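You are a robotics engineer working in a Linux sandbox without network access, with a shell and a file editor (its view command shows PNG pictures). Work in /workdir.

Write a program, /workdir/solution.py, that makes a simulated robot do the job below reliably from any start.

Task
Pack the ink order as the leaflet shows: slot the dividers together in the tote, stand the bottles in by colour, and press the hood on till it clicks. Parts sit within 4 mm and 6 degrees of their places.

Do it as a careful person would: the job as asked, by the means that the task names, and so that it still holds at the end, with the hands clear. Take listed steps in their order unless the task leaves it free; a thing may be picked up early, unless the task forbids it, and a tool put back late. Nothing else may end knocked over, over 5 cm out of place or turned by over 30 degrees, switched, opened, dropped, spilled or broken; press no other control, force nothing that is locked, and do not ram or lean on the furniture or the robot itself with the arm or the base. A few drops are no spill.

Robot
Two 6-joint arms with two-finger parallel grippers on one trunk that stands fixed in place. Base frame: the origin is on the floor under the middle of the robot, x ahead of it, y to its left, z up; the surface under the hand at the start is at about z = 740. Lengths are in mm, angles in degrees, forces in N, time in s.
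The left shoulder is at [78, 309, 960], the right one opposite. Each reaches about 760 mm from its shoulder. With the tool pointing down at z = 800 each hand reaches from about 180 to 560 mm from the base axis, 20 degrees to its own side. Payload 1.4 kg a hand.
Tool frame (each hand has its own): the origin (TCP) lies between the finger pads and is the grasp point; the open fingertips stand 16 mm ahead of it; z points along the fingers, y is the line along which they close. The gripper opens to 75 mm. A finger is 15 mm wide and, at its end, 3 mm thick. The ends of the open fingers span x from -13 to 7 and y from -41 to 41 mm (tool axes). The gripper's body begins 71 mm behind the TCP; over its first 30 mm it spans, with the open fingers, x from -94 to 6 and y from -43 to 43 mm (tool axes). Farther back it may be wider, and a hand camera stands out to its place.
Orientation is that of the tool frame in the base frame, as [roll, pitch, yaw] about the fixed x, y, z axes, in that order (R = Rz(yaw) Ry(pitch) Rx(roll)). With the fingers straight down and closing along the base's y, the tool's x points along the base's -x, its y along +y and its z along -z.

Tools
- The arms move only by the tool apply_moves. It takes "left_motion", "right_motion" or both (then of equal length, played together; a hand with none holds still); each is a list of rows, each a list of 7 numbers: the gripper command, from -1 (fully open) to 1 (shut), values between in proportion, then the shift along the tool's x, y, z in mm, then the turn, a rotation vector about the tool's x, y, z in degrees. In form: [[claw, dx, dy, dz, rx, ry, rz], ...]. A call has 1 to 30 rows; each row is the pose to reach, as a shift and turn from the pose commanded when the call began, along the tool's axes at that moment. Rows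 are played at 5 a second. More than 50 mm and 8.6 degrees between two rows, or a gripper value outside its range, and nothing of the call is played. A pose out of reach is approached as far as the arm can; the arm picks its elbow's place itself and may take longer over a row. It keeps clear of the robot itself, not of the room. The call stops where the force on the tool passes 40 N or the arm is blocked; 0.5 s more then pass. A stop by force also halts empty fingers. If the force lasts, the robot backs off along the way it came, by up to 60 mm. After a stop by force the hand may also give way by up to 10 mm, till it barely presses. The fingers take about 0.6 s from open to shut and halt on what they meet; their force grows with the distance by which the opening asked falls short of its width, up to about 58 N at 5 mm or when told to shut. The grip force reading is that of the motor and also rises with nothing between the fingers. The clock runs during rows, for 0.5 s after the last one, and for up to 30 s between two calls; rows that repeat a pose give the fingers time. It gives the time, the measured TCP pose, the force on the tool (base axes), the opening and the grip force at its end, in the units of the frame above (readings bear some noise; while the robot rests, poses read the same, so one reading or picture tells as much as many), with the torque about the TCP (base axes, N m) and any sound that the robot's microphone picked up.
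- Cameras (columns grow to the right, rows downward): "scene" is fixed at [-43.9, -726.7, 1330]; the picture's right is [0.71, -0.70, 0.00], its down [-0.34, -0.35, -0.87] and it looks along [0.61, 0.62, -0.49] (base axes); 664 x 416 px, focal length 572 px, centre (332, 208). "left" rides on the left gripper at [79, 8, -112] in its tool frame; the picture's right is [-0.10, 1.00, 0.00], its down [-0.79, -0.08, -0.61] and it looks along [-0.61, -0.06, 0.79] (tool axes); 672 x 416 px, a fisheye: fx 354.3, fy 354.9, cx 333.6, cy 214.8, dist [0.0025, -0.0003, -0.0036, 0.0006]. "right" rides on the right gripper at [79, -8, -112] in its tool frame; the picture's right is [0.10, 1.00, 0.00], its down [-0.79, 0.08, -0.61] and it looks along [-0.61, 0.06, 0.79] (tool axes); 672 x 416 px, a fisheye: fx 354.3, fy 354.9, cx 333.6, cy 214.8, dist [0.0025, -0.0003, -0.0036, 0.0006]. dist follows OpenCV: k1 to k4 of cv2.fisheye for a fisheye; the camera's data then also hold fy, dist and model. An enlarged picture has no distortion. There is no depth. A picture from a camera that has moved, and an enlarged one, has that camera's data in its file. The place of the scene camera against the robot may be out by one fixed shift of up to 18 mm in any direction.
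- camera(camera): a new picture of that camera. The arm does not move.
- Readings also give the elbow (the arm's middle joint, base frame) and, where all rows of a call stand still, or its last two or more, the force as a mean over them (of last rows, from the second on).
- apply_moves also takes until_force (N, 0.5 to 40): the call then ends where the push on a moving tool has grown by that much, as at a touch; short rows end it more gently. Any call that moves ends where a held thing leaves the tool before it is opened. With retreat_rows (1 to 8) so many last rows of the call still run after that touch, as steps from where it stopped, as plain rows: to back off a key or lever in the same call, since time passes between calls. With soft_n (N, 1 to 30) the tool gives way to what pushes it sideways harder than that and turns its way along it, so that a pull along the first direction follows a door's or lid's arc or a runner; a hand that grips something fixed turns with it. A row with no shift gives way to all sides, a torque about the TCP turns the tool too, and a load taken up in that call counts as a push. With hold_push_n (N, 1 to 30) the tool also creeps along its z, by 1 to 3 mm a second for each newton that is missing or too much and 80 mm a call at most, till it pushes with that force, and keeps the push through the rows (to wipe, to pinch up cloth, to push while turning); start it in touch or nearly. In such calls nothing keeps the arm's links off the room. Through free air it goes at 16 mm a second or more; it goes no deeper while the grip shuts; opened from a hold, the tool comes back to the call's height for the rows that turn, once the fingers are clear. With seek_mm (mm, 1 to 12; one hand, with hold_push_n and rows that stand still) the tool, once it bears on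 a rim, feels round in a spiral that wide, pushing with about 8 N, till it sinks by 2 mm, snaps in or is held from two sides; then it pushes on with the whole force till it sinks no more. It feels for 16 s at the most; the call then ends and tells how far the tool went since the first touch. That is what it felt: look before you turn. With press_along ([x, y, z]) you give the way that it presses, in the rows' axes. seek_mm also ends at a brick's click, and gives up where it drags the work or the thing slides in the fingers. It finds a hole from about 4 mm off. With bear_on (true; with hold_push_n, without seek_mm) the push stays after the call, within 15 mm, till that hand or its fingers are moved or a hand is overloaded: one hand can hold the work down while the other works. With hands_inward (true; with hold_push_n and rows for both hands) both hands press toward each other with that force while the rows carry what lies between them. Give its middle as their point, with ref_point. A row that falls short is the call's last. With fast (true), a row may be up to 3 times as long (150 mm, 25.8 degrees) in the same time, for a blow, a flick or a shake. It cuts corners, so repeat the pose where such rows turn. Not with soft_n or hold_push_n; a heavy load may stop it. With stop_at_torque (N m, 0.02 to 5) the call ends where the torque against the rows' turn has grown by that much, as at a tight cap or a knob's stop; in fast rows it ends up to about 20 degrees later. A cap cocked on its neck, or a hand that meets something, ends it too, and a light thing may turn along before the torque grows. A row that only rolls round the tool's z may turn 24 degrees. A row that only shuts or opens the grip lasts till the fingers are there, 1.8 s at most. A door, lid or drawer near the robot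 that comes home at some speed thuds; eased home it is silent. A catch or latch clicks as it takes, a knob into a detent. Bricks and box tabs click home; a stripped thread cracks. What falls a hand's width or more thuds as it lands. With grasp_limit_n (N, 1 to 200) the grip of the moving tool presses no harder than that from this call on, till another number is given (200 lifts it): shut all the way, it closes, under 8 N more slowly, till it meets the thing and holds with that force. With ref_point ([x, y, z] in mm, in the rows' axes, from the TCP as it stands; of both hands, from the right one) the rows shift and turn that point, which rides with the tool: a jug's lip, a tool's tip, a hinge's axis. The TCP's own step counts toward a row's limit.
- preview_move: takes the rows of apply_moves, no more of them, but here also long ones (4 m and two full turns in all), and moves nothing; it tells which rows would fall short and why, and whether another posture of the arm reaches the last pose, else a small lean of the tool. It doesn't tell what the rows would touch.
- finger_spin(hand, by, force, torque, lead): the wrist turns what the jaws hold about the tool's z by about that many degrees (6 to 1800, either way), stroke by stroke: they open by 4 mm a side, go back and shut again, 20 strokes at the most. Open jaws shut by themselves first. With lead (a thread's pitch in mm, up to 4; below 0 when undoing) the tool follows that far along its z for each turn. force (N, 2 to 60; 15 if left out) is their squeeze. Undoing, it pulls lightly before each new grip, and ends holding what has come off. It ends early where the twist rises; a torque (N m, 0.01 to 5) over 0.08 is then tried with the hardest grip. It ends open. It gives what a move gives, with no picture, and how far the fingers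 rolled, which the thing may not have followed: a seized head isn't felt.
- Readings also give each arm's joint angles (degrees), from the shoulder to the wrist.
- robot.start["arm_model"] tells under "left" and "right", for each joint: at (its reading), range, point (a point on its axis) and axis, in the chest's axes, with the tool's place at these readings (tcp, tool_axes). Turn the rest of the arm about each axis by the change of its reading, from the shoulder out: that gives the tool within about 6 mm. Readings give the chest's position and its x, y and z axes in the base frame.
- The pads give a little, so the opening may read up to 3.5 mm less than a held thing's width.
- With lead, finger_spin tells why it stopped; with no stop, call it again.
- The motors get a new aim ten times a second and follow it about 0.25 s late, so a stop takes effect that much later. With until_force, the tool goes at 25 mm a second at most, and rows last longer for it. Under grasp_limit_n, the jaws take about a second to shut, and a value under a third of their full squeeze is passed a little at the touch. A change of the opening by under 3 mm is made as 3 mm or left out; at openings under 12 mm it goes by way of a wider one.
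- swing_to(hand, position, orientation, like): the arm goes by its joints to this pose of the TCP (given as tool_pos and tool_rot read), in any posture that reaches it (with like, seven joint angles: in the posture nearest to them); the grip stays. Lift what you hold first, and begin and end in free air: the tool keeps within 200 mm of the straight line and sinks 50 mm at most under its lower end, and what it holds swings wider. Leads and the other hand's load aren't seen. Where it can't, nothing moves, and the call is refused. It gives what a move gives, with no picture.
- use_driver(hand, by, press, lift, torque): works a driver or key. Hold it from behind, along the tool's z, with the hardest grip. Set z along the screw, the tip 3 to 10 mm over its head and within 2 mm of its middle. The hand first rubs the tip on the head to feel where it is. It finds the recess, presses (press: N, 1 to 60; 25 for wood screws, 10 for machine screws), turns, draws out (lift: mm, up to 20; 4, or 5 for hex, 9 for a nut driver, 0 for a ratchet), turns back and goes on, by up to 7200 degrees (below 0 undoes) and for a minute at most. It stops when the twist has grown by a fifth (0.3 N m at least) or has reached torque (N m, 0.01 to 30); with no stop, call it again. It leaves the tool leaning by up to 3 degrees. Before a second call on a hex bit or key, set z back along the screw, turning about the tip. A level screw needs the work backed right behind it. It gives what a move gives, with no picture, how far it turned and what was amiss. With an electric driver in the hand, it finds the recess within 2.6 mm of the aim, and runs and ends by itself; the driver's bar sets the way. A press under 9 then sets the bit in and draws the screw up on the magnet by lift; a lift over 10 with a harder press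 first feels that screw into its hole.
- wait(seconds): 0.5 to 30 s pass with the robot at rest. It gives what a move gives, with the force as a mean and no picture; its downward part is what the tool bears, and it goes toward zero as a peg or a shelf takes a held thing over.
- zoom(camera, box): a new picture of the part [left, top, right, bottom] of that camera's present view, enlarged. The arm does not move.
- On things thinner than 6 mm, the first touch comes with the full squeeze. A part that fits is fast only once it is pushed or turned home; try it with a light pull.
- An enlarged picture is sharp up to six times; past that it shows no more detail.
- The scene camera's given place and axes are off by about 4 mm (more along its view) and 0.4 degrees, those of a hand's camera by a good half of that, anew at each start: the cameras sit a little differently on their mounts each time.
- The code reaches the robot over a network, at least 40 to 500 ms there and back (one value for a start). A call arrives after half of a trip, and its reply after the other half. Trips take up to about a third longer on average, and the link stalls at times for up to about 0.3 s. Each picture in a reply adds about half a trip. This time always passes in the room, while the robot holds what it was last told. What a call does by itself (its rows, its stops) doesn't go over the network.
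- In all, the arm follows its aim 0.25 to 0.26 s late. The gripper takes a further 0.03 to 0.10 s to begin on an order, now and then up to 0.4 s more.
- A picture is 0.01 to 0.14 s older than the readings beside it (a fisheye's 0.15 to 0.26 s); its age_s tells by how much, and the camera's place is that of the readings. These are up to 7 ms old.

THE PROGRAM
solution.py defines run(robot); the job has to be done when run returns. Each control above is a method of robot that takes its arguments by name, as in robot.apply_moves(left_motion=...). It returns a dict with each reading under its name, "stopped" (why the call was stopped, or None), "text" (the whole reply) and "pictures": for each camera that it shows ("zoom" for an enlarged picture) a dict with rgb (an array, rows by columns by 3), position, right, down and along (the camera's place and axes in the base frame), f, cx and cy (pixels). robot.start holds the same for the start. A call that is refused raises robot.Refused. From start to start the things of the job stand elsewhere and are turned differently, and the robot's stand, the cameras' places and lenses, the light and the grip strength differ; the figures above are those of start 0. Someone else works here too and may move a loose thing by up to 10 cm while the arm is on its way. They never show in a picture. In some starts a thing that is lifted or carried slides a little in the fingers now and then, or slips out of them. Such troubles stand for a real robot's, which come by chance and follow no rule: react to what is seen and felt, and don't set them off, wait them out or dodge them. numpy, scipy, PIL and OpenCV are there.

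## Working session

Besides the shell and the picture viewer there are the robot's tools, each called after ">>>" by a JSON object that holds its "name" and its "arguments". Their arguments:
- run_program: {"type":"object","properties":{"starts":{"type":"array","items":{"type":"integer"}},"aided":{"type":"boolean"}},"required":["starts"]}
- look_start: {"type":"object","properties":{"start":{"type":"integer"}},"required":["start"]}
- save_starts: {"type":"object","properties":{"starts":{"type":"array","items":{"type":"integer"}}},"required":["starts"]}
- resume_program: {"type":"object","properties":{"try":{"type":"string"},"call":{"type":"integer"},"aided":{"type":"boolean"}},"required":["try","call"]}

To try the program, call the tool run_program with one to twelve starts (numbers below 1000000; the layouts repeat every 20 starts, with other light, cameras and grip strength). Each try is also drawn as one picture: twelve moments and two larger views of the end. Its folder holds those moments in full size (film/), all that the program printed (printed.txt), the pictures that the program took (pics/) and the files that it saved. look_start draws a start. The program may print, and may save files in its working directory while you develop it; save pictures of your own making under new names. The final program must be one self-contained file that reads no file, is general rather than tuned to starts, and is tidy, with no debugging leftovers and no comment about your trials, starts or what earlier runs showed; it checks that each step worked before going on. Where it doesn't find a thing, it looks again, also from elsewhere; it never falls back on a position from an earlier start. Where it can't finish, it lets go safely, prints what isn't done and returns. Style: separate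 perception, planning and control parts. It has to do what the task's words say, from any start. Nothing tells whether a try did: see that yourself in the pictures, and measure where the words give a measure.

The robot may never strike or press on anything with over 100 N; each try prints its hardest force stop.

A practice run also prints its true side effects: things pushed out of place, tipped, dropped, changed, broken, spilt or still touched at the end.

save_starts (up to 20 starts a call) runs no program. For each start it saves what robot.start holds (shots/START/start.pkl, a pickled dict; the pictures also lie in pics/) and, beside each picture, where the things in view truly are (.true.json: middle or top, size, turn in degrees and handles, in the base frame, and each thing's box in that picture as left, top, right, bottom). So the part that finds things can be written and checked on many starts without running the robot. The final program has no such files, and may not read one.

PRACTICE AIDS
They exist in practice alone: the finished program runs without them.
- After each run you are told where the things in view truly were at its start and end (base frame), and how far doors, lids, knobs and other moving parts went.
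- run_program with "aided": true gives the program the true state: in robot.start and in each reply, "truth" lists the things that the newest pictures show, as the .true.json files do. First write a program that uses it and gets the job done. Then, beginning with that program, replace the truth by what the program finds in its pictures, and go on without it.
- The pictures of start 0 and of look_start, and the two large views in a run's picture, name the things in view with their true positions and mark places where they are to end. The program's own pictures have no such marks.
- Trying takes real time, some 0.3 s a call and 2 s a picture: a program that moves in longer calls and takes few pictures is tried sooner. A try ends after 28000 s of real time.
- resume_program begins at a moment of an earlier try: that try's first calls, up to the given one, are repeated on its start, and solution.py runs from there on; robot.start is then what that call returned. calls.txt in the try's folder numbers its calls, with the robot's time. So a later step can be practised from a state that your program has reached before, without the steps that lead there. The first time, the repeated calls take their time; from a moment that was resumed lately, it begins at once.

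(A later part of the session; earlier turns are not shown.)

```bash
cd /workdir; cat src/50_planning.py
```

```text
# =============================================================================
# Planning: grasps, clearances and paths.
# =============================================================================

AMPLE = 30.0            # a clearance beyond which more makes no difference
FINGER_CREDIT = 9.0     # the fingers may come this much closer to things than the rest of the hand
RELAY_COST = 45.0       # of setting a bottle down on its way
BOTTLE_HANDS = {"right": 0, "left": 8}      # the cost of using each hand for a bottle
DIVIDER_OPENING, BOTTLE_OPENING, NARROW_OPENING, WIDE_OPENING, HOOD_OPENING = 18.0, 44.0, 38.0, 58.0, 36.0
TRUNK_FRONT = 200.0     # the tool stays ahead of this
# Changes of the joints that arch a path upward and tuck it in toward the shoulder, the smallest first.
DETOURS = sorted((np.array([0, -arch - tuck, 1.8 * tuck, -0.8 * tuck, 0, 0])
                  for tuck in (0, 6, 12, 20, 30) for arch in (0, 2, 4, 7, 10, 14)), key=lambda change: -change[1])


def obstacles(scene, *apart):
    """What a hand must keep clear of, as (body, pose) pairs."""
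    placed = [(thing.hull, thing.frame) for thing in scene.things if thing not in apart]
    return placed + [(LEAFLET_HULL, scene.tote.frame)]


def partner_body(hand):
    return hand_body(hand.partner.opening, 10), hand.partner.frame


def clearance(frames, points, placed):
    """For each pose, the least distance of the points that ride on it from the table and the bodies."""
    frames = np.asarray(frames)
    cloud = (points @ frames[:, :3, :3].transpose(0, 2, 1) + frames[:, None, :3, 3]).reshape(-1, 3)
    least = np.minimum(cloud[:, 2] - TABLE, AMPLE)
    for body, frame in placed:
        local = apply(inverse(frame), cloud)
        near = np.all((local > body.corners.min(0) - AMPLE) & (local < body.corners.max(0) + AMPLE), 1)
        if near.any():
            least[near] = np.minimum(least[near], body.clearance(local[near]))
    return least.reshape(len(frames), -1).min(1)


def hand_clearance(tools, opening, placed):
    fingers, rest = hand_probes(opening)
    return np.minimum(clearance(tools, fingers, placed) + FINGER_CREDIT, clearance(tools, rest, placed))


def within_reach(hand, tool, pivot, most=40):
    """The joints for a pose, tipped toward the robot about a pivot if it is out of reach, and that tip."""
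    outward = unit((tool[:3, 3] - hand.linkage.points[0]) * [1, 1, 0])
    tips = np.arange(0, most + 0.1, 0.5)
    joints, room = hand.joints_for([turned_about(tool, pivot, tip * np.cross(outward, UP)) for tip in tips])
    first = np.flatnonzero(room >= 1)
    return (joints[first[0]], tips[first[0]]) if len(first) else (None, np.inf)


def straight_path(hand, *goals, pivot=(0, 0, 0), step=10.0):
    """Joints along straight lines of the tool; pivot is in the tool frame."""
    tools = []
    for start, goal in zip((hand.frame, *goals), goals):
        change = offset(start, goal)
        count = int(max(np.linalg.norm(change[:3]), 3 * np.linalg.norm(change[3:])) / step) + 1
        tools += [nudge(start, change * share) for share in np.arange(1, count + 1) / count]
    path = [within_reach(hand, tool, apply(tool, pivot))[0] for tool in tools]
    if any(joints is None for joints in path):
        raise Failure(f"the {hand.side} hand cannot reach there")


def free_path(scene, hand, goal_joints):
    """Joints from here to the goal, by the least detour that clears the things."""
    start, load = hand.joints, hand.load
    placed = obstacles(scene, load) + [partner_body(hand)]
    change = offset(hand.frame, hand.tool_at(goal_joints))
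    count = int(max(np.linalg.norm(change[:3]) / 18, np.linalg.norm(change[3:]) / 3.5,
                    np.abs(goal_joints - start).max() / 4)) + 3
    share = np.linspace(0, 1, count + 1)
    progress = (1 - np.cos(np.pi * share)) / 2
    best = (-np.inf, None)
    direct = start + np.outer(progress, goal_joints - start)
    high = hand.joints_for(pose([400, hand.linkage.points[0, 1], TABLE + 280], tool_rotation(0, 20)))[0]
    upward = [(high - direct) * [0, 1, 1, 1, 1, 0] * part for part in (0.4, 0.7, 1)]
    for detour in DETOURS + upward:
        path = direct + np.minimum(1, 1.3 * np.sin(np.pi * share))[:, None] * detour
        if hand.linkage.room(path).min() < min(hand.linkage.room(direct).min(), 0):
            continue
        tools = np.array([hand.tool_at(joints) for joints in path])
        gaps = np.minimum(hand_clearance(tools, hand.opening, placed), tools[:, 0, 3] - TRUNK_FRONT)
        if load is not None:
            gaps = np.minimum(gaps, clearance(tools @ load.place, surface_points(load.hull), placed))
        wanted = np.minimum(22, np.minimum(gaps[0] - 2 + 90 * progress, gaps[-1] - 2 + 90 * (1 - progress)))
        shortfall = np.min(gaps - wanted)
        if shortfall >= 0:
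            return path[1:]
        if shortfall > best[0]:
            best = (shortfall, path[1:])
    if best[0] < -16:
        raise Failure(f"the {hand.side} hand has no free way")
    return best[1]


def surface_points(body):
    return np.vstack([body.corners, Body.outline(body, None, 15.0)[0]])


@dataclass
class End:
    """Where a thing is taken from or put: the poses that will do, each with its cost."""
    thing: object
    options: list
    top: float              # the hand must also reach the thing with its origin at this height
    others: tuple = ()      # obstacles besides the things


@dataclass
class Transfer:
    """One hand's way of taking a thing from where it is to a goal."""
    cost: float = np.inf
    hand: object = None
    thing: object = None
    source: np.ndarray = None   # the thing's pose, among those that look the same
    grip: np.ndarray = None     # the tool's pose in the thing's frame
    goal: np.ndarray = None
    opening: float = 0.0

    def poised(self, distance):
        """The tool's pose some way short of its grip on the thing."""
        tool = self.thing.frame @ self.grip
        return shifted(tool, distance * unit(UP - tool[:3, 1] * tool[2, 1]))

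    def keep_turn(self, anchor):
        """Of the thing's newly measured pose, keep only where one of its points is."""
        shift = apply(self.thing.frame, anchor) - apply(self.source, anchor)
        self.thing.move_to(shifted(self.source, shift), self.thing.holder)


def alike(frame, yaws, cost=0.0):
    return [(nudge(frame, [0, 0, 0, 0, 0, yaw]), cost) for yaw in yaws]


def rate_end(scene, hand, end, grips, opening):
    """For each grip the cost of the best option, by the room to move and to things, and that option."""
    frames, costs = (np.array(column) for column in zip(*end.options))
    tools = frames[:, None] @ np.array([grip for grip, _ in grips])
    raised = tools.copy()
    raised[..., 2, 3] += end.top - frames[:, None, 2, 3]
    joints, room = hand.joints_for(tools)
    room = np.minimum(room, hand.joints_for(raised)[1])
    gaps = np.zeros_like(room)
    if (room >= 1).any():
        gaps[room >= 1] = hand_clearance(tools[room >= 1], opening, [*obstacles(scene, end.thing), *end.others])
    costs = (costs[:, None] + np.where(gaps < 5, np.inf, 0.35 * np.maximum(24 - gaps, 0) ** 2)
             + 0.15 * np.maximum(22 - room, 0) ** 2
             + 0.04 * np.abs(joints[..., 5]) + 0.1 * np.abs(joints[..., 4] - 90))
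    return costs.min(0), frames[costs.argmin(0)]


def plan_transfers(scene, hand_costs, sources, goals, grips, opening):
    """For each source and each goal the cheapest transfer; the grips come with their costs."""
    table = [[Transfer() for _ in goals] for _ in sources]
    for side, hand_cost in hand_costs.items():
        hand = scene.hands[side]
        rated = [[rate_end(scene, hand, end, grips, opening) for end in ends] for ends in (sources, goals)]
        for (i, (taking, taken)), (j, (putting, put)) in itertools.product(*map(enumerate, rated)):
            costs = hand_cost + taking + putting + [cost for _, cost in grips]
            k = costs.argmin()
            if costs[k] < table[i][j].cost:
                table[i][j] = Transfer(costs[k], hand, sources[i].thing, taken[k], grips[k][0], put[k], opening)
    return table


def cheapest(*rows):
    return min(itertools.chain(*rows), key=lambda transfer: transfer.cost, default=Transfer())


def plan_route(scene, sources, stops, goals, hold, *relay_holds):
    """A bottle's transfer to a goal, or first to a stop on the table if that is better.

    A hold is a list of grips and the opening for them.
    """
    transfers = partial(plan_transfers, scene, BOTTLE_HANDS)
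    direct = cheapest(*transfers(sources, goals, *hold))
    if direct.cost < RELAY_COST + 40:
        return direct
    onward = [cheapest(row).cost + RELAY_COST for row in transfers(stops, goals, *hold)]
    return cheapest([direct], *([replace(first, cost=first.cost + rest) for first, rest in zip(row, onward)]
                                for way in (hold, *relay_holds) for row in transfers(sources, stops, *way)))


def free_spots(scene, radius, *apart):
    """Places on the table with nothing within a radius."""
    spots = np.array([(x, y, TABLE) for x in range(360, 561, 50) for y in range(-476, 477, 56)], float)
    gaps = [body.clearance(apply(inverse(frame), spots + 10 * UP)) for body, frame in obstacles(scene, *apart)]
    return spots[np.min(gaps, 0) > radius]


def plan_set_down(scene, hand):
    """A pose on the table for what a hand holds."""
    load = hand.load
    spots = free_spots(scene, np.linalg.norm(load.hull.corners[:, :2], axis=1).max() + 25, load)
    frames = [lying(spot + BOTTLE_RADIUS * UP, heading) @ upright([0, 0, -50], side) for spot in spots
              for heading in range(0, 360, 30) for side in (0, 180)] if load.colour in BOTTLES else []
    options = [(frame, 500) for frame in frames] + [option for spot in spots for option in alike(
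        pose(spot), range(0, 360, 15), 0.1 * np.linalg.norm(spot - load.middle))]
    if options:
        costs, goals = rate_end(scene, hand, End(load, options, TABLE + 50), [(inverse(load.place), 0)], hand.opening)
        if np.isfinite(costs[0]):
            return goals[0]
    raise Failure(f"there is no place to set the {load.name} down")


def plan_divider(scene, dividers, seat, length):
    """A divider is gripped on its top edge between the slots, by fingers that lean along it.

    Far away it may be let go once it is in its guides, and go in leaning toward the robot.
    """
    spots = {LONG: {-85: 12, -70: 9, -25: 0, -12: 3, 0: 8, 12: 3, 25: 0}, SHORT: {-60: 11, -50: 9, -3: 0}}[length]
    grips = [(pose([x, 0, DIVIDER_HEIGHT - 10], tool_rotation(0, lean)), cost + 0.5 * abs(lean - 20))
             for x, cost in spots.items() for lean in np.arange(5, 71, 2.5)]
    endings = [(0, 0, 0), (18, 0, 20), (34, 0, 30)]
    if length == LONG:
        endings += [(42, 0, 36)] + [(45, s * roll, 36 + 5 * roll) for roll in (4, 8, 10, 12) for s in (-1, 1)]
    options = [(frame @ pose([0, 0, height], turn([roll, 0, 0])), cost) for height, roll, cost in endings
               for frame, _ in alike(scene.tote.frame @ seat, (0, 180))]
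    goal = End(None, options, TABLE + (TOTE_RIM if length == LONG else DIVIDER_TOP) + 5)
    sources = [End(divider, alike(divider.frame, (0, 180)), divider.frame[2, 3] + 20) for divider in dividers]
    return cheapest(*plan_transfers(scene, {"left": 0, "right": 25}, sources, [goal], grips, DIVIDER_OPENING))


def standing_end(bottle, position, yaws=range(-90, 91, 10)):
    in_tote = position[2] > TABLE + TOTE_FLOOR / 2 and (bottle is None or bottle.holder is not None)
    return End(bottle, alike(pose(position), yaws), TABLE + (DIVIDER_TOP + 10 if in_tote else 20))


def lying_end(bottle, middle, headings):
    options = [(lying(middle, heading) @ upright(-BOTTLE_HULL.middle, side + roll), 0.01 * roll ** 2)
               for heading in headings for side in (0, 180) for roll in range(-36, 37, 12)]
    return End(bottle, options, middle[2] + 40)


CAP_GRIPS = [(pose(CAP_CENTRE + 3 * UP, tool_rotation(0, lean)), 0.025 * (lean - 20) ** 2)
             for lean in np.arange(10, 61, 2.5)]
SIDE_GRIPS = [(pose(CAP_CENTRE, tool_rotation(0, lean)) @ pose([0, 0, -7]), 0.1 * abs(lean - 60))
              for lean in (*range(-65, -34, 5), *range(35, 126, 5))]
BODY_GRIPS = [(pose([0, 0, z], tool_rotation(0, lean)) @ pose([0, 0, -6]), 40 + 0.2 * abs(lean - 110) + abs(z - 36))
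              for z in (12, 36) for lean in range(70, 156, 7)]


def plan_bottle(scene, bottles, cells):
    """The next move of a standing bottle, toward the cell that is hardest to reach."""
    sources = [standing_end(bottle, bottle.frame[:3, 3]) for bottle in bottles]
    goals = [standing_end(None, apply(scene.tote.frame, cell)) for cell in cells]
    for goal in goals:
        goal.thing = next((bottle for bottle in bottles if bottle.holder is scene.tote), None)
    table = plan_transfers(scene, BOTTLE_HANDS, sources, goals, CAP_GRIPS, BOTTLE_OPENING)
    hardest = np.argmax([cheapest(column).cost for column in zip(*table)])
    stops = [standing_end(None, spot) for spot in free_spots(scene, BOTTLE_RADIUS + 28)]
    return plan_route(scene, sources, stops, [goals[hardest]], (CAP_GRIPS, BOTTLE_OPENING))


def plan_raising(scene, bottle):
    """A lying bottle is gripped across its cap and stood up, or first laid down where that can be done."""
    heading = np.degrees(np.arctan2(bottle.frame[1, 2], bottle.frame[0, 2]))
    goals = [replace(standing_end(None, spot, range(-180, 180, 15)), thing=bottle)
             for spot in free_spots(scene, BOTTLE_RADIUS + 28, bottle)]
    stops = [lying_end(bottle, spot + BOTTLE_RADIUS * UP, [way])
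             for spot in free_spots(scene, BOTTLE_HEIGHT / 2 + 25, bottle)[:14] for way in range(-90, 91, 45)]
    return plan_route(scene, [lying_end(bottle, bottle.middle, [heading])], stops, goals,
                      (SIDE_GRIPS, NARROW_OPENING), (BODY_GRIPS, WIDE_OPENING))


def plan_clearing(scene, bottle):
    """Take the nearest standing bottle that can be moved away from one that cannot be got at."""
    def distance(position):
        return np.linalg.norm(position[:2] - apply(bottle.frame, CAP_CENTRE)[:2])

    near = sorted((other for other in scene.bottles() if other.holder is None and other is not bottle
                   and not is_lying(other.frame) and distance(other.middle) < 170), key=lambda b: distance(b.middle))
    goals = [standing_end(None, spot) for spot in free_spots(scene, BOTTLE_RADIUS + 28) if distance(spot) > 190]
    sources = [standing_end(other, other.frame[:3, 3]) for other in near]
    table = plan_transfers(scene, BOTTLE_HANDS, sources, goals, CAP_GRIPS, BOTTLE_OPENING)
    return next((plan for plan in map(cheapest, table) if plan.hand), Transfer())


def plan_hood(scene):
    """The hood is gripped across its handle, by fingers that lean along it."""
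    grips = [(pose([x, 0, HOOD_SIZE[2] + 18], tool_rotation(0, lean)), 0.4 * abs(x) + 0.5 * abs(lean - 15))
             for x in (0, -10, -18) for lean in np.arange(5, 76, 2.5)]
    source = End(scene.hood, alike(scene.hood.frame, (0, 180)), scene.hood.frame[2, 3] + 30)
    goal = End(scene.hood, alike(scene.tote.frame @ HOOD_SEAT, (0, 180)), TABLE + TOTE_FLOOR + BOTTLE_HEIGHT + 14)
    return cheapest(*plan_transfers(scene, {"left": 0, "right": 8}, [source], [goal], grips, HOOD_OPENING))


def plan_press(scene, hands, point, others=()):
    """One of the hands, and its pose with the shut fingertips on a point."""
    grips = [(pose(rotation=tool_rotation(0, lean)) @ pose(-FINGERTIP), abs(lean - 10.0))
             for lean in np.arange(5, 51, 2.5)]
    end = End(None, alike(pose(point + 10 * UP), np.arange(-60, 61, 5)), point[2] + 25, others)
    best = cheapest(*plan_transfers(scene, {hand.side: 0 for hand in hands}, [end], [end], grips, 0))
    if best.hand is None:
        raise Failure("no hand can press there")
    return best.hand, shifted(best.goal @ best.grip, -10 * UP)


@dataclass
class Gate:
    """A level that a point of a thing has to pass on its way in; poses are in the tote's frame."""
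    key: list               # that point, in the thing's frame
    goal: np.ndarray        # the thing's pose as it passes
    tolerances: list = ()   # of its shift and turn about the point; the third is for the hovering height
    way: list = ()          # or else the poses by which it feels its way through
    aim: float = -7.0       # the height to go for
    passed: float = -2.0    # the height that counts as through


def divider_gates(seat, length, roll):
    """A divider goes in with its front raised and a little ahead, is drawn back to the wall, and is levelled."""
    end = length / 2

    def tipped(along, ahead, level, tip):
        lifted = seat @ pose([ahead + along, 0, level - TOTE_FLOOR], turn([roll, 0, 0]) @ turn([0, -tip, 0]))
        return lifted @ pose([-along, 0, 0])

    if length == LONG:
        first = Gate([-end, 0, 0], tipped(-end, 3, TOTE_RIM, 4), [2, 1.5, 3, 2, 1.3, 0.9])
        stations = [(-4, 3, 3.2), (-3, -7, 0.5) if abs(roll) > 5 else (-3, -12, 1)]
    else:
        first = Gate([0, 0, 0], tipped(0, 4.5, DIVIDER_TOP, 5.5), [2.5, 1.5, 3, 1.5, 2, 1.5])
        stations = [(4, 4, 5), (-4, 2, 4.5), (-3, -14, 2)]
    way = [tipped(end, ahead, TOTE_RIM + level, tip) for ahead, level, tip in stations]
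    return [first, Gate([end, 0, 0], tipped(end, 0, TOTE_RIM, 0), way=way)]


def mouth_gate(seat):
    return Gate([0, 0, 0], shifted(seat, DIVIDER_HEIGHT * UP), [1.1, 1.1, 3, 2, 2, 30])


def floor_gate(seat):
    return Gate([0, 0, 0], seat, [1.0, 1.0, 4, 1.2, 1.2, 30], aim=-1.0, passed=3.0)


def hood_gates(seat, corner):
    """The hood goes on with one corner lowered and a little outside, is drawn against the tote, and is levelled."""
    outward = np.array([*corner, 0])
    key = outward * [TOTE_OUTSIDE[1], TOTE_OUTSIDE[0], 0]

    def tipped(outside, level, share):
        shift = outside * outward + (level + TOTE_RIM - TOTE_FLANGE) * UP
        return seat @ pose(key + shift, turn(share * np.cross(UP, outward * [4.7, 6.7, 0]))) @ pose(-key)

    stations = [(4.5, -7, 1), (-4.5, -7.5, 1), (-4, -9, 0.35), (-2, -13, 0)]
    return [Gate(key, tipped(4.5, 0, 1), [2.5, 2.5, 3, 1.5, 1.5, 1.2]),
            Gate(-key, tipped(0, 0, 0), way=[tipped(*station) for station in stations], passed=-6.0)]
```

```bash
cd /workdir; cat src/60_control.py; cat dev/trace.py; cat dev/sub.py
```

```text
# =============================================================================
# Control: one hand, on joints that are soft, stick and have play.
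# =============================================================================

JOINT_SCATTER = np.array([0.12, 0.3, 0.5, 0.2, 0.12, 0.15])     # of the places where the joints stop
STIFFNESS = np.radians([80, 80, 80, 12, 12, 12]) * 1000         # in N mm a degree
SWIVEL_PLAY = 0.3
SHOULDER = np.eye(6)[1]
WIDE_VIEW = [70, 0, 600, 60]


class Slipped(Failure):
    def __init__(self, thing):
        super().__init__(f"the {thing.name} slipped out of the fingers")
        self.thing = thing


class Trail:
    """Learns how far each joint stops from its aim: a sag, and a dead band against its motion."""

    def __init__(self):
        self.state = np.c_[np.zeros(6), [0.25, 0.85, 0.45, 0.5, 0.42, 0.45]]
        self.doubt = np.array([np.diag([0.1, 0.1]) ** 2] * 6)

    def lead(self, directions):
        return self.state[:, 0] + directions * self.state[:, 1]

    def unsettle(self, by):
        self.doubt[:, 0, 0] += np.square(by)

    def learn(self, lag, directions):
        self.unsettle(0.04)
        for joint in np.flatnonzero(directions):
            slope, doubt = np.array([1, directions[joint]]), self.doubt[joint]
            gain = doubt @ slope / (slope @ doubt @ slope + JOINT_SCATTER[joint] ** 2)
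            self.state[joint] += gain * np.clip(lag[joint] - slope @ self.state[joint], -1, 1)
            doubt -= np.outer(gain, slope @ doubt)


class Hand:
    def __init__(self, robot, side, calibration):
        self.robot, self.side, self.calibration = robot, side, calibration
        self.linkage = calibration.linkages[side]
        self._take(robot.start)
        self.aim, self.aim_known = self.read, True
        self.mount = self.stated_mount = inverse(self.read) @ View(robot.start["pictures"][side]).camera
        self.trail = Trail()
        self.play = 0.0                 # where the first joint stands in its play
        self.stuck = np.zeros(6)        # the ways that joints failed to go at the last step
        self.claw, self.load, self.partner = -1.0, None, None
        self.heard = ""

    @property
    def frame(self):
        return self.tool_at(self.joints)

    @property
    def camera(self):
        return self.frame @ self.mount

    def tool_at(self, joints):
        return self.calibration.tool(self.side, joints)

    def joints_for(self, tools):
        return self.calibration.joints(self.side, tools)

    def _take(self, reply):
        angles = Rotation.from_euler("xyz", reply[f"{self.side}_tool_rot"], degrees=True)
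        self._set(pose(reply[f"{self.side}_tool_pos"], angles.as_matrix()))
        self.opening = float(reply[f"{self.side}_grip_width"])
        self.force = np.array(reply[f"{self.side}_wrist_force"], float)
        self.reply = reply

    def _set(self, read):
        self.read, self.joints = read, self.linkage.solve(read)[0]

    def _call(self, control, **arguments):
        try:
            reply = control(**arguments)
        except self.robot.Refused as refusal:
            raise Failure(f"the robot refused a call: {refusal}") from refusal
        self.heard += "".join(line for line in reply["text"].splitlines() if line.startswith("heard"))
        return reply

    def look(self, points=None):
        """A picture of the whole view below the fingers, or an enlarged one of some points."""
        box = WIDE_VIEW if points is None else self._box(points)
        view = View(self._call(self.robot.zoom, camera=self.side, box=box)["pictures"]["zoom"])
        self._set(view.camera @ inverse(self.stated_mount))
        return view

    def _box(self, points):
        lens = View(self.robot.start["pictures"][self.side])
        seen = apply(inverse(self.camera), points)
        flat = seen[:, :2] / np.maximum(seen[:, 2:], 1)
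        middle, half = (flat.min(0) + flat.max(0)) / 2, np.ptp(flat, axis=0).max() / 2 + 0.03
        left, right = lens.project([[middle[0] + s * half, middle[1], 1] for s in (-1, 1)])
        row = (left[1] + right[1]) / 2
        if half > 0.9 or row < 10 or left[0] < 0 or right[0] > lens.size[0]:
            return WIDE_VIEW
        return [int(left[0]), int(row) - 10, int(right[0]), int(row) + 10]

    def _play(self, aims):
        """Send the joints' aims, a row each.  Tells why the call stopped, if it did."""
        poses = [self.linkage.forward(aim)[0] for aim in aims]
        before, rows = self.joints, []
        for target in poses:
            start = rows[-1] if rows else self.aim
            change = offset(start, target)
            count = int(max(np.linalg.norm(change[:3]) / 45, np.linalg.norm(change[3:]) / 8)) + 1
            rows += [nudge(start, change * (k + 1) / count) for k in range(count)]
        stopped = None
        while rows and not stopped:
            batch, rows = rows[:30], rows[30:]
            motion = [[self.claw, *map(float, offset(self.aim, row))] for row in batch]
            reply = self._call(self.robot.apply_moves, **{f"{self.side}_motion": motion})
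            for hand in (self, self.partner):
                hand._take(reply)
            stopped = self.reply["stopped"]
            if stopped or "out of reach" in self.reply["text"]:
                self.aim, self.aim_known = self.read, False
            else:
                self.aim = batch[-1]
        swivel, self.stuck = self.joints[0] - before[0], np.zeros(6)
        self.play = np.clip(self.play + swivel, -SWIVEL_PLAY / 2, SWIVEL_PLAY / 2)
        for hand in (self, self.partner):
            hand.check_load()
        return stopped

    def check_load(self):
        if self.load is not None and self.opening < self.load.width / 3:
            lost, self.load = self.load, None
            lost.move_to(lost.frame)
            raise Slipped(lost)

    def _learn(self, directions):
        if self.aim_known:
            self.trail.learn(self.linkage.solve(self.aim)[0] - self.joints, directions)

    def follow(self, path, touching=False):
        """Go through these joint angles, with each aim led by the joint's dead band."""
        aims, last, directions = [], self.joints, np.zeros(6)
        for joints in path:
            directions = np.clip(directions + (joints - last) / 0.15, -1, 1)
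            aims.append(joints + self.trail.lead(directions))
            last = joints
        stopped = self._play(aims + aims[-1:])
        if not touching:
            self._learn(np.trunc(directions))
        return stopped

    def step(self, change, touching=False):
        """Turn some joints a little, and leave the others stuck where they are."""
        before, directions = self.joints, np.sign(change)
        lead, lag = self.trail.lead(directions), self.linkage.solve(self.aim)[0] - before
        start = before + np.where(self.stuck * directions > 0, directions * np.maximum(directions * lead, directions * lag), lead)
        start[0] += (directions[0] * SWIVEL_PLAY / 2 - self.play) * abs(directions[0])
        count = int(np.abs(change).max() / 0.8) + 1
        self._play([start + change * min(k, count) / count for k in range(1, count + 2)])
        moved = directions * (self.joints - before)
        self.stuck = directions * (moved < 0.4 * np.abs(change))
        if not touching:
            self._learn(directions * (moved > 0.2))

    def creep(self, miss, touching=False):
        """Make miss(joints), a vector of errors in units of their tolerances, smaller.

        Every joint that moves adds some error, so only those move that are worth it.
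        Tells whether any did.
        """
        now, slopes = miss(self.joints), slopes_of(lambda change: miss(self.joints + change), 6)
        scatter = np.sum(slopes ** 2, 0) * JOINT_SCATTER ** 2
        best = (np.inf, np.zeros(6))
        for chosen in itertools.product((0, 1), repeat=6):
            used = slopes * chosen
            change = -np.linalg.solve(used.T @ used + 0.01 * np.eye(6), used.T @ now)
            cost = np.sum((used @ change + now) ** 2) + scatter @ chosen + 0.01 * change @ change
            if cost < best[0] and self.linkage.room(self.joints + change) > -3:
                best = (cost, change)
        if best[1].any():
            self.step(best[1], touching)
        return best[1].any()

    def push(self, joints, force):
        """Bear down with the fingertips in a posture, by aiming each joint beyond it as far as that takes."""
        torques = -force * slopes_of(lambda change: apply(self.tool_at(joints + change), FINGERTIP), 6)[2]
        bend = np.degrees(torques) / STIFFNESS
        start, end = self.linkage.solve(self.aim)[0], joints + bend + self.trail.lead(np.clip(bend, -1, 1))
        count = int(np.abs(end - start).max() / 0.8) + 1
        return self._play([start + (end - start) * min(k, count) / count for k in range(1, count + 4)])

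    def lowered(self, joints, rider, height):
        """The joints after the shoulder alone has brought a frame that rides on the tool to a height."""
        here, there = ((self.tool_at(joints + angle * SHOULDER) @ rider)[2, 3] for angle in (0, 1))
        return joints + SHOULDER * (height - here) / (there - here)

    def set_opening(self, opening):
        self.claw = 1 - 2 * opening / FULL_OPENING
        self._play([self.linkage.solve(self.aim)[0]] * 2)

    def reset_aim(self):
        """After a stop the commanded pose is not known; in free air, command one outright."""
        if not self.aim_known:
            aim, angles = self.read, Rotation.from_matrix(self.read[:3, :3]).as_euler("xyz", degrees=True)
            try:
                self._take(self._call(
                    self.robot.swing_to, hand=self.side, position=aim[:3, 3].tolist(), orientation=angles.tolist(),
                    like=list(map(float, self.reply[f"{self.side}_joint angles"]))))
            except Failure:
                return
            self.aim, self.aim_known = aim, not self.reply["stopped"]


# ---------------- development layer ----------------
import time as _time, traceback as _tb, pickle as _pk
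np.set_printoptions(precision=1, suppress=True, linewidth=200)
_S = dict(view=None, n=0, pic=0, t=0, truth=None, calls=0)
_LOG = open("log.txt", "w")
def _p(*a):
    print(*a, file=_LOG, flush=True)
def _f(v, d=1):
    return "[" + " ".join(f"{x:.{d}f}" for x in np.ravel(v)) + "]"
def _pz(T):
    return _f(np.r_[T[:3, 3], turn_of(T)])
def _overlay(view, placed, tag):
    im = view.rgb[:, :, ::-1]
    if _S.get("oview") is not view:
        _S["oview"], _S["oim"] = view, np.clip(255 * (im / np.percentile(im, 98)) ** 0.8, 0, 255).astype(np.uint8).copy()
        cv2.putText(_S["oim"], str(_S["pic"]), (3, 18), 0, .6, (0, 255, 255), 1, cv2.LINE_AA)
    im = _S["oim"]
    e = EdgeSet(view, placed, 0, 1.5, 4.0); sup = e.support(e.moved(placed[0][1]))
    for p, q in zip(e.pixels, sup):
        cv2.circle(im, tuple(int(round(x)) for x in p * 8), 9, (0, 255, 0) if q > .25 else (0, 0, 255), -1, cv2.LINE_AA, 3)
    cv2.imwrite(f"o{_S['pic']:03d}.jpg", im, [cv2.IMWRITE_JPEG_QUALITY, 88])
def _wrap(owner, name):
    def deco(fn):
        old = owner[name] if isinstance(owner, dict) else getattr(owner, name)
        new = lambda *a, **k: fn(old, *a, **k)
        if isinstance(owner, dict): owner[name] = new
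        else: setattr(owner, name, new)
    return deco
_EV = []
_NAMES = {id(HOOD): "hood", id(HANDLE): "handle", **{id(b): "div" for b in DIVIDERS.values()}, **{id(b): "bottle" for b in BOTTLES.values()}}
@_wrap(globals(), "find_body")
def _(old, view, body, expected, spread, others=(), *a, **k):
    t = _time.process_time(); fit = old(view, body, expected, spread, others, *a, **k)
    _p(f"      fit {_NAMES.get(id(body), 'tote' if body.radius > 150 else 'rack')} s{fit.support:.2f} n{fit.points} d{_f(offset(expected, fit.frame))} {_time.process_time() - t:.1f}s")
    _overlay(view, [(body, fit.frame), *others], "")
    return fit
@_wrap(Hand, "look")
def _(old, self, *a, **k):
    view = old(self, *a, **k); _S["pic"] += 1; _S["calls"] += 1
    _EV.append(("look", self.side, _S["t"], self.joints))
    _p(f"    look {self.side} pic{_S['pic']} f{view.focal[0]:.0f}")
    return view
@_wrap(Hand, "_take")
def _(old, self, reply):
    old(self, reply); _S["t"] = reply.get("t", 0); _S["calls"] += reply is not _S.get('last'); _S['last'] = reply
@_wrap(Hand, "_play")
def _(old, self, aims, **k):
    before = self.joints; stopped = old(self, aims, **k)
    _EV.append(("play", self.side, _S["t"], before, np.array(aims), self.joints, self.reply[self.side + "_joint angles"], self.force, stopped, self.load and self.load.name))
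    snd = [l for l in self.reply["text"].split("\n") if any(w in l.lower() for w in ("sound", "heard", "reach", "click", "thud"))]
    _p(f"    play {self.side} c{_S['calls']} t{_S['t']:.0f} n{len(aims)} dq{_f(self.joints - before, 2)} lag{_f(aims[-1] - self.joints, 2)} b{self.joints[2] - self.linkage.zero[2]:.0f} z{self.frame[2, 3] - TABLE:.1f} F{_f(self.force, 0)} w{self.opening:.1f}", stopped or "", *snd)
    return stopped
@_wrap(Hand, "step")
def _(old, self, change, *a, **k):
    before = self.joints; r = old(self, change, *a, **k)
    _EV.append(("step", self.side, change, self.joints - before, a, k, self.joints[2] - self.linkage.zero[2], self.load and self.load.name))
    _p(f"   step want{_f(change, 2)} got{_f(self.joints - before, 2)}")
    return r
@_wrap(Job, "enter")
def _(old, self, hand, locate, gate):
    def show():
        t = self.tote.frame @ gate.goal @ pose(gate.key); rider = hand.load.place @ pose(gate.key)
        e = offset(t, hand.tool_at(hand.lowered(hand.joints, rider, t[2, 3])) @ rider); e[2] = (hand.frame @ rider)[2, 3] - t[2, 3]
        _p(f"  gate{_f(gate.key, 0)} land{_f(e)}")
    def loc():
        r = locate(); show(); return r
    show(); r = old(self, hand, loc, gate); _p("  enter", r)
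    return r
@_wrap(Job, "feel_through")
def _(old, self, hand, locate, gate):
    r = old(self, hand, locate, gate); _p("  feel", r, _f(offset(self.tote.frame @ gate.goal @ pose(gate.key), hand.load.frame @ pose(gate.key)))); return r
@_wrap(Job, "seated")
def _(old, self, frame, seat):
    r = old(self, frame, seat); _p("  seated", r, _f(offset(self.tote.frame @ seat, frame))); return r
@_wrap(Hand, "push")
def _(old, self, joints, force):
    r = old(self, joints, force); _p(f"  push {force} tip{_f(apply(inverse(self.calibration.tote()) @ self.frame, FINGERTIP))} F{_f(self.force)} dq{_f(self.joints - joints)}"); return r
@_wrap(Job, "watch")
def _(old, self, watcher, thing, *a, **k):
    r = old(self, watcher, thing, *a, **k)
    if thing is self.scene.hood: _p("  hood", _f(offset(self.tote.frame @ HOOD_SEAT, thing.frame)), "in hand", _pz(thing.place))
    return r
@_wrap(Job, "steer")
def _(old, self, hand, locate, goal, *a, **k):
    r = old(self, hand, locate, goal, *a, **k)
    _p(f"  steer {r} left{_f(offset(hand.frame, goal()))}")
    return r
def _plan(r):
    return f"{r.thing.name} {r.hand.side} g{r.grip[0, 3]:.0f} lean{angle_between(r.grip[:3, 2], -UP):.0f} cost{r.cost:.0f} from{_f(r.source[:2, 3], 0)} to{_f(r.goal[:3, 3], 0)} tilt{angle_between(r.goal[:3, 2], UP):.0f}" if r.hand else "none"
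@_wrap(globals(), "plan_divider")
def _(old, *a, **k):
    r = old(*a, **k); _p(" plan", _plan(r)); return r
@_wrap(globals(), "plan_bottle")
def _(old, *a, **k):
    r = old(*a, **k); _p(" plan", _plan(r)); return r
for _n in ("plan_raising", "plan_clearing", "plan_hood"):
    @_wrap(globals(), _n)
    def _(old, *a, **k):
        r = old(*a, **k); _p(" plan", old.__name__, _plan(r)); return r
@_wrap(Scene, "find_packed")
def _(old, self, *a, **k):
    r = old(self, *a, **k); _p("  packed", *[b.name[:3] + _f(b.place[:3, 3] - min(CELLS[b.colour], key=lambda c: np.linalg.norm(c - b.place[:3, 3]))) for b in self.bottles() if b.holder is self.tote]); return r
_print = print
def print(*a, **k):
    if "file" not in k: _p("!!", *a, f"call {_S['calls']} t {_S['t']:.0f}")
    _print(*a, **k)
@_wrap(Scene, "find_bottles")
def _(old, self, *a, **k):
    r = old(self, *a, **k); _p("  bottles", *[b.name[:3] + "~" * int(is_lying(b.frame)) + _f(b.middle[:2], 0) for b in self.bottles() if b.holder is None], len(self.bottles())); return r
def _step(name):
    @_wrap(Job, name)
    def _(old, self, *a, **k):
        a0 = a; a = [x.thing if isinstance(x, Transfer) else x for x in a]
        _p(f"== {name}", *[getattr(x, "name", x) for x in a if isinstance(x, (int, str, Thing))], f"call {_S['calls']} t {_S['t']:.0f}")
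        r = old(self, *a0, **k)
        for x in a:
            if isinstance(x, Thing): _p(f"== {name} done: {x.name} in tote frame", _pz(inverse(self.tote.frame) @ x.frame), "base", _f(x.frame[:3, 3]))
        return r
for _n in ("survey", "take_divider", "set_divider", "take_bottle", "set_bottle", "set_down", "bear_down", "press_hood", "inspect_cells", "survey_bottles", "let_go", "right_up", "take_hood", "set_hood"):
    _step(_n)
_run = run
def run(robot):
    try:
        _run(robot)
    except Exception:
        _p(_tb.format_exc()); print(_tb.format_exc()[-600:])
    _pk.dump(_EV, open("ev.pkl", "wb"))
    print("calls", _S["calls"], "t", _S["t"], "cpu", round(_time.process_time()))
_SNAP = {}
def _snap(sc):
    c = sc.calibration
    def kind(h): return None if h is None else "tote" if h is sc.tote else "rack" if h is sc.rack else h.side
    return dict(state=c.state.copy(), doubt=c.doubt.copy(), last=dict(c.last),
        hands={k: dict(read=h.read, joints=h.joints, mount=h.mount, opening=h.opening) for k, h in sc.hands.items()},
        things=[(t.name, t.colour, t.place, kind(t.holder), sc.dividers.index(t) if t in sc.dividers else None) for t in sc.things if t is not sc.tote])
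@_wrap(Scene, "__init__")
def _(old, self, *a):
    old(self, *a); _S["scene"] = self
@_wrap(Hand, "look")
def _(old, self, *a, **k):
    v = old(self, *a, **k); _SNAP[_S["pic"]] = (self.side, _snap(_S["scene"])); return v
_run2 = run
def run(robot):
    _run2(robot)
    _pk.dump((_SNAP, {k: v for k, v in robot.start.items() if k != "pictures"}, {k: {a: (b[:1, :1] * 0 + np.zeros_like(b) if a == "rgb" else b) for a, b in v.items()} for k, v in robot.start["pictures"].items()}), open("snap.pkl", "wb"))
_TRUTH = {}
@_wrap(Hand, "_call")
def _(old, self, control, **k):
    r = old(self, control, **k)
    if r.get("truth"): _TRUTH[_S["pic"] + ("zoom" in r["pictures"]), "zoom" in r["pictures"]] = r["truth"]
    return r
@_wrap(Job, "see_packed")
def _(old, self, hand, b):
    r = old(self, hand, b); _p("  stands", b.name[:3], _f(b.place[:3, 3] - min(CELLS[b.colour], key=lambda c: np.linalg.norm(c - b.place[:3, 3])))); return r
_run3 = run
def run(robot):
    _run3(robot)
    if _TRUTH: _pk.dump(_TRUTH, open("truth.pkl", "wb"))
def sub(p,*pairs):
    p='/workdir/'+p;s=open(p).read()
    for a,b in pairs:
        assert a in s,(p,a)
        assert s.count(a)==1,('multiple',p,a)
        s=s.replace(a,b)
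    open(p,'w').write(s)
```

```bash
cd /workdir; cat tmp/k3.py; echo ------; cat tmp/k3s.py; echo -----; cat tmp/acc.py; echo ----; cat dev/rp.py; echo ---; cat tmp/k2.py; cat dev/sum.sh
```

```text
# sequence replay of the looks with a held bottle
import sys;sys.path.insert(0,'/workdir/tmp')
from acc import *
import dl,os
A=np.load('/workdir/tmp/acc2.npy');out=[];part=int(sys.argv[1]);exec(os.environ.get('X',''),vars(dl))
eps=[];
for r in A:
    if eps and eps[-1][-1][0]==r[0] and eps[-1][-1][1]==r[1]-1: eps[-1].append(r)
    else: eps.append([r])
for ep in eps[part::int(os.environ.get('N',4))]:
    run='027_start%d'%ep[0][0];T=pickle.load(open(f'/workdir/runs/{run}/truth.pkl','rb'));centre=tote_of(T);snaps=sys.modules['rp']._load(run)[0]
    job,sc,h,v=replay(run,int(ep[0][1]));b=h.load
    for o in sc.bottles():
        if o.holder is sc.tote:
            cell=np.array(min(CELLS[o.colour],key=lambda c:np.linalg.norm(c-o.place[:3,3])));t=true_off(T[int(ep[0][1]),True],centre,o.colour,cell)
            if np.isfinite(t).all(): o.place=pose(cell+[*t,0])
    for r in ep:
        pic=int(r[1]);vars(h).update(snaps[pic][1]['hands'][h.side]);v=picture(run,pic);h.look=lambda:v
        job.see_held(h)
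        tool=inverse(sc.tote.frame)@h.frame;f=tool@b.place;mid=apply(f,[0,0,51]);cam=tool@h.mount
        tr=min([np.array(t['centre'])-[*centre,TABLE] for t in T[pic,True] if COLOUR_NAMES[b.colour] in t['name']],key=lambda t:np.linalg.norm(t-mid))
        hd=unit(tool[:3,2]*[1,1,0]);e=mid-tr;ray=unit(mid-cam[:3,3])
        out.append([*r[:5],e@hd,e@np.cross(UP,hd),e[2],e@ray,*r[5:9]])
np.save(f'/workdir/tmp/k3_{part}.npy',np.array(out))
------
import numpy as np
np.set_printoptions(precision=2,suppress=True,linewidth=170)
out=np.vstack([np.load(f'/workdir/tmp/k3_{k}.npy') for k in(0,1)])
def pr(n,m): print(f'{n:16s}',m.sum(),'new',out[m,5:9].mean(0),'sd',out[m,5:9].std(0),'  old',out[m,9:13].mean(0),'sd',out[m,9:13].std(0))
for lo,hi in((3,20),(60,76),(76,90),(90,140)): pr(f'h{lo}-{hi}',(out[:,3]>lo)&(out[:,3]<=hi))
for lo,hi in((10,30),(30,42),(42,70)):
    for a,b in((-5,20),(60,140)): pr(f'lean{lo}-{hi} h{a}',(out[:,4]>lo)&(out[:,4]<=hi)&(out[:,3]>a)&(out[:,3]<b))
for k in (6,7,8):
    for a,b in((-5,20),(60,140)): pr(f'col{k} h{a}',(out[:,2]==k)&(out[:,3]>a)&(out[:,3]<b))
-----
import sys;sys.path.insert(0,'/workdir/dev')
from rp import *
import re
def tote_of(T):
    last=T[max(k for k in T if k[1])];d=[t['centre'] for t in last if 'divider' in t['name']]
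    c=np.mean(d,0);return np.array([534+50*round((c[0]-534)/50),-10+50*round((c[1]+10)/50)])
def true_off(things,centre,colour,cell):
    b=[np.array(t['centre'][:2])-centre-cell[:2] for t in things if COLOUR_NAMES[colour] in t['name'] and abs(t['centre'][2]-799)<9]
    b=[x for x in b if np.abs(x).max()<15]
    return b[0] if b else np.full(2,np.nan)
def rows(tag):
  out=[]
  for d in sorted(glob.glob(f'/workdir/runs/{tag}_start*')):
    run=d.split('/')[-1];log=open(d+'/log.txt').read().split('\n');T=pickle.load(open(d+'/truth.pkl','rb'));snaps=pickle.load(open(d+'/snap.pkl','rb'))[0]
    centre=tote_of(T);last=T[max(k for k in T if k[1])];st=[]
    for l in log:
        m=re.match(r'    look (\w+) pic(\d+)',l)
        if m: pic=int(m[2])
        if l.startswith('== set_bottle') and 'done' not in l: st=[]
        if l.startswith('  stands'): st.append((pic,np.array(re.search(r'\[(.*)\]',l)[1].split(),float)[:2]))
        if l.startswith('== set_bottle done'):
            p=np.array(re.search(r'\[(.*?)\]',l)[1].split(),float);colour={v:k for k,v in COLOUR_NAMES.items()}[l.split()[3]]
            cell=np.array(min(CELLS[colour],key=lambda c:np.linalg.norm(c-p[:3])))
            job,sc,h,v=replay(run,st[0][0]-1);sc.fix_on_tote(h,v);sc.measure(h,v,h.load,[1.5,1.5,1.5,1,1,.1],.3)
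            f=inverse(sc.tote.frame)@h.load.frame;tool=inverse(sc.tote.frame)@h.frame
            out.append(dict(run=run,pic=st[0][0],cell=cell[:2],side=h.side,head=unit(tool[:2,2]),lean=angle_between(tool[:3,2],-UP),base=f[:2,3]-cell[:2],mid=apply(f,[0,0,51])[:2]-cell[:2],z=f[2,3]-TOTE_FLOOR,
               t0=true_off(T[st[0][0]-1,True],centre,colour,cell),s1=st[0][1],s2=st[1][1],t1=true_off(T[st[0][0],True],centre,colour,cell),t2=true_off(T[st[1][0],True],centre,colour,cell),end=true_off(last,centre,colour,cell)))
  return out
if __name__=='__main__':
    R=rows(sys.argv[1]);pickle.dump(R,open('/workdir/tmp/acc.pkl','wb'))
----
import sys;sys.path.insert(0,'/workdir/dev')
from dl import *
class _R: pass
_C={}
def _load(run):
    if run not in _C:
        d='/workdir/runs/'+run
        _C[run]=pickle.load(open(d+'/snap.pkl','rb'))+(sorted(glob.glob(d+'/pics/*_zoom.png'),key=lambda f:int(f.split('/')[-1].split('_')[0])),)
    return _C[run]
def picture(run,pic):
    f=_load(run)[3][pic-1];p=json.load(open(f[:-4]+'.json'));p['rgb']=cv2.imread(f)[:,:,::-1];return View(p)
def replay(run,pic,job=None):
    """job, scene, hand, view as they were when that picture was taken (things kept if job is given)"""
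    snaps,start,pics,_=_load(run);side,s=snaps[pic];new=job is None
    if new:
        r=_R();r.start={**start,'pictures':pics};job=Job(r)
    sc=job.scene;c=sc.calibration;c.state,c.doubt,c.last=s['state'].copy(),s['doubt'].copy(),dict(s['last'])
    for k,h in s['hands'].items(): vars(sc.hands[k]).update(h)
    for name,colour,place,kind,di in s['things'] if new else ():
        t=sc.dividers[di] if di is not None else sc.rack if name=='rack' else sc.hood if name=='hood' else new_bottle(colour,place)
        t.place=place;t.holder={None:None,'tote':sc.tote,'rack':sc.rack,**sc.hands}[kind];sc.add(t)
        if kind in sc.hands: sc.hands[kind].load=t
    return job,sc,sc.hands[side],picture(run,pic)
def show(sc): return ' '.join(b.name[:3]+'~'*int(is_lying(b.frame))+str(np.round(b.middle[:2]).astype(int)) for b in sc.bottles())
---
import sys;sys.path.insert(0,'/workdir/tmp')
from acc import *
def fix(self, hand, view, mode, loose, truemap=None):
        expected = inverse(hand.camera) @ self.tote.frame
        spread = self.spread(hand, self.tote.frame, [2, 2, 2, 0.6, 0.6, 0.6], True)
        parts = [t for t in self.things if t.holder is self.tote and t is not self.hood]
        others = self.hiding(hand, self.tote, *parts)
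        fit = find_body(view, Group(self.with_parts(self.tote, parts).parts + [(NEST, np.eye(4))]), expected, spread, others, .45,tries=1)
        rigid=[p for p in parts if p is not loose and (mode=='all' or mode=='div' and p in self.dividers)]
        fit = fit_body(view, self.with_parts(self.tote, rigid), expected, spread, others + [(NEST, fit.frame)]+[(p.body,fit.frame@p.place) for p in parts if p not in rigid], 3.0, fit.frame)
        self.calibration.learn(hand.side, hand.joints, hand.mount, fit)
        return fit
def stand(sc,h,v,b,z=.2):
    exp=inverse(h.camera)@b.frame;S=np.diag([2.5,2.5,z,.2,.2,.1])**2
    f=find_body(v,b.body,exp,S,sc.hiding(h,b),tries=1)
    return (inverse(sc.tote.frame)@h.camera@f.frame)[:2,3],f
if __name__=='__main__':
  R=pickle.load(open('/workdir/tmp/acc.pkl','rb'));R=[r for r in R if np.isfinite(r['t2']).all()][int(sys.argv[1])::2]
  for r in R:
    for k in(0,1):
      for mode in('all','div','tote'):
        job,sc,h,v=replay(r['run'],r['pic']+k);b=sc.bottle_in(r['cell']);b.place=pose([*r['cell'],TOTE_FLOOR])
        ft=fix(sc,h,v,mode,b);p,f=stand(sc,h,v,b)
        r[f'{mode}{k}']=p-r['cell'];r[f'{mode}{k}s']=(f.support,f.points,ft.support,ft.points)
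  pickle.dump(R,open(f'/workdir/tmp/k2_{sys.argv[1]}.pkl','wb'))
#!/bin/bash
# sum.sh NNN : one line per start
for d in /workdir/runs/$1_start*; do echo "$(basename $d) picks $(grep -c '^== take_.* call' $d/log.txt) presses $(grep -c '^== press' $d/log.txt) feelF $(grep -c 'feel False' $d/log.txt) enterF $(grep -c 'enter False' $d/log.txt) seatF $(grep -c 'seated False' $d/log.txt) steerF $(grep -c 'steer False' $d/log.txt) | $(grep -v '^calls' $d/printed.txt | head -3 | tr '\n' ' ' | cut -c1-150) $(grep '^calls' $d/printed.txt)"; grep -n "stopped" $d/log.txt | sed 's/dq.*\] b/b/' | cut -c1-170; done
```

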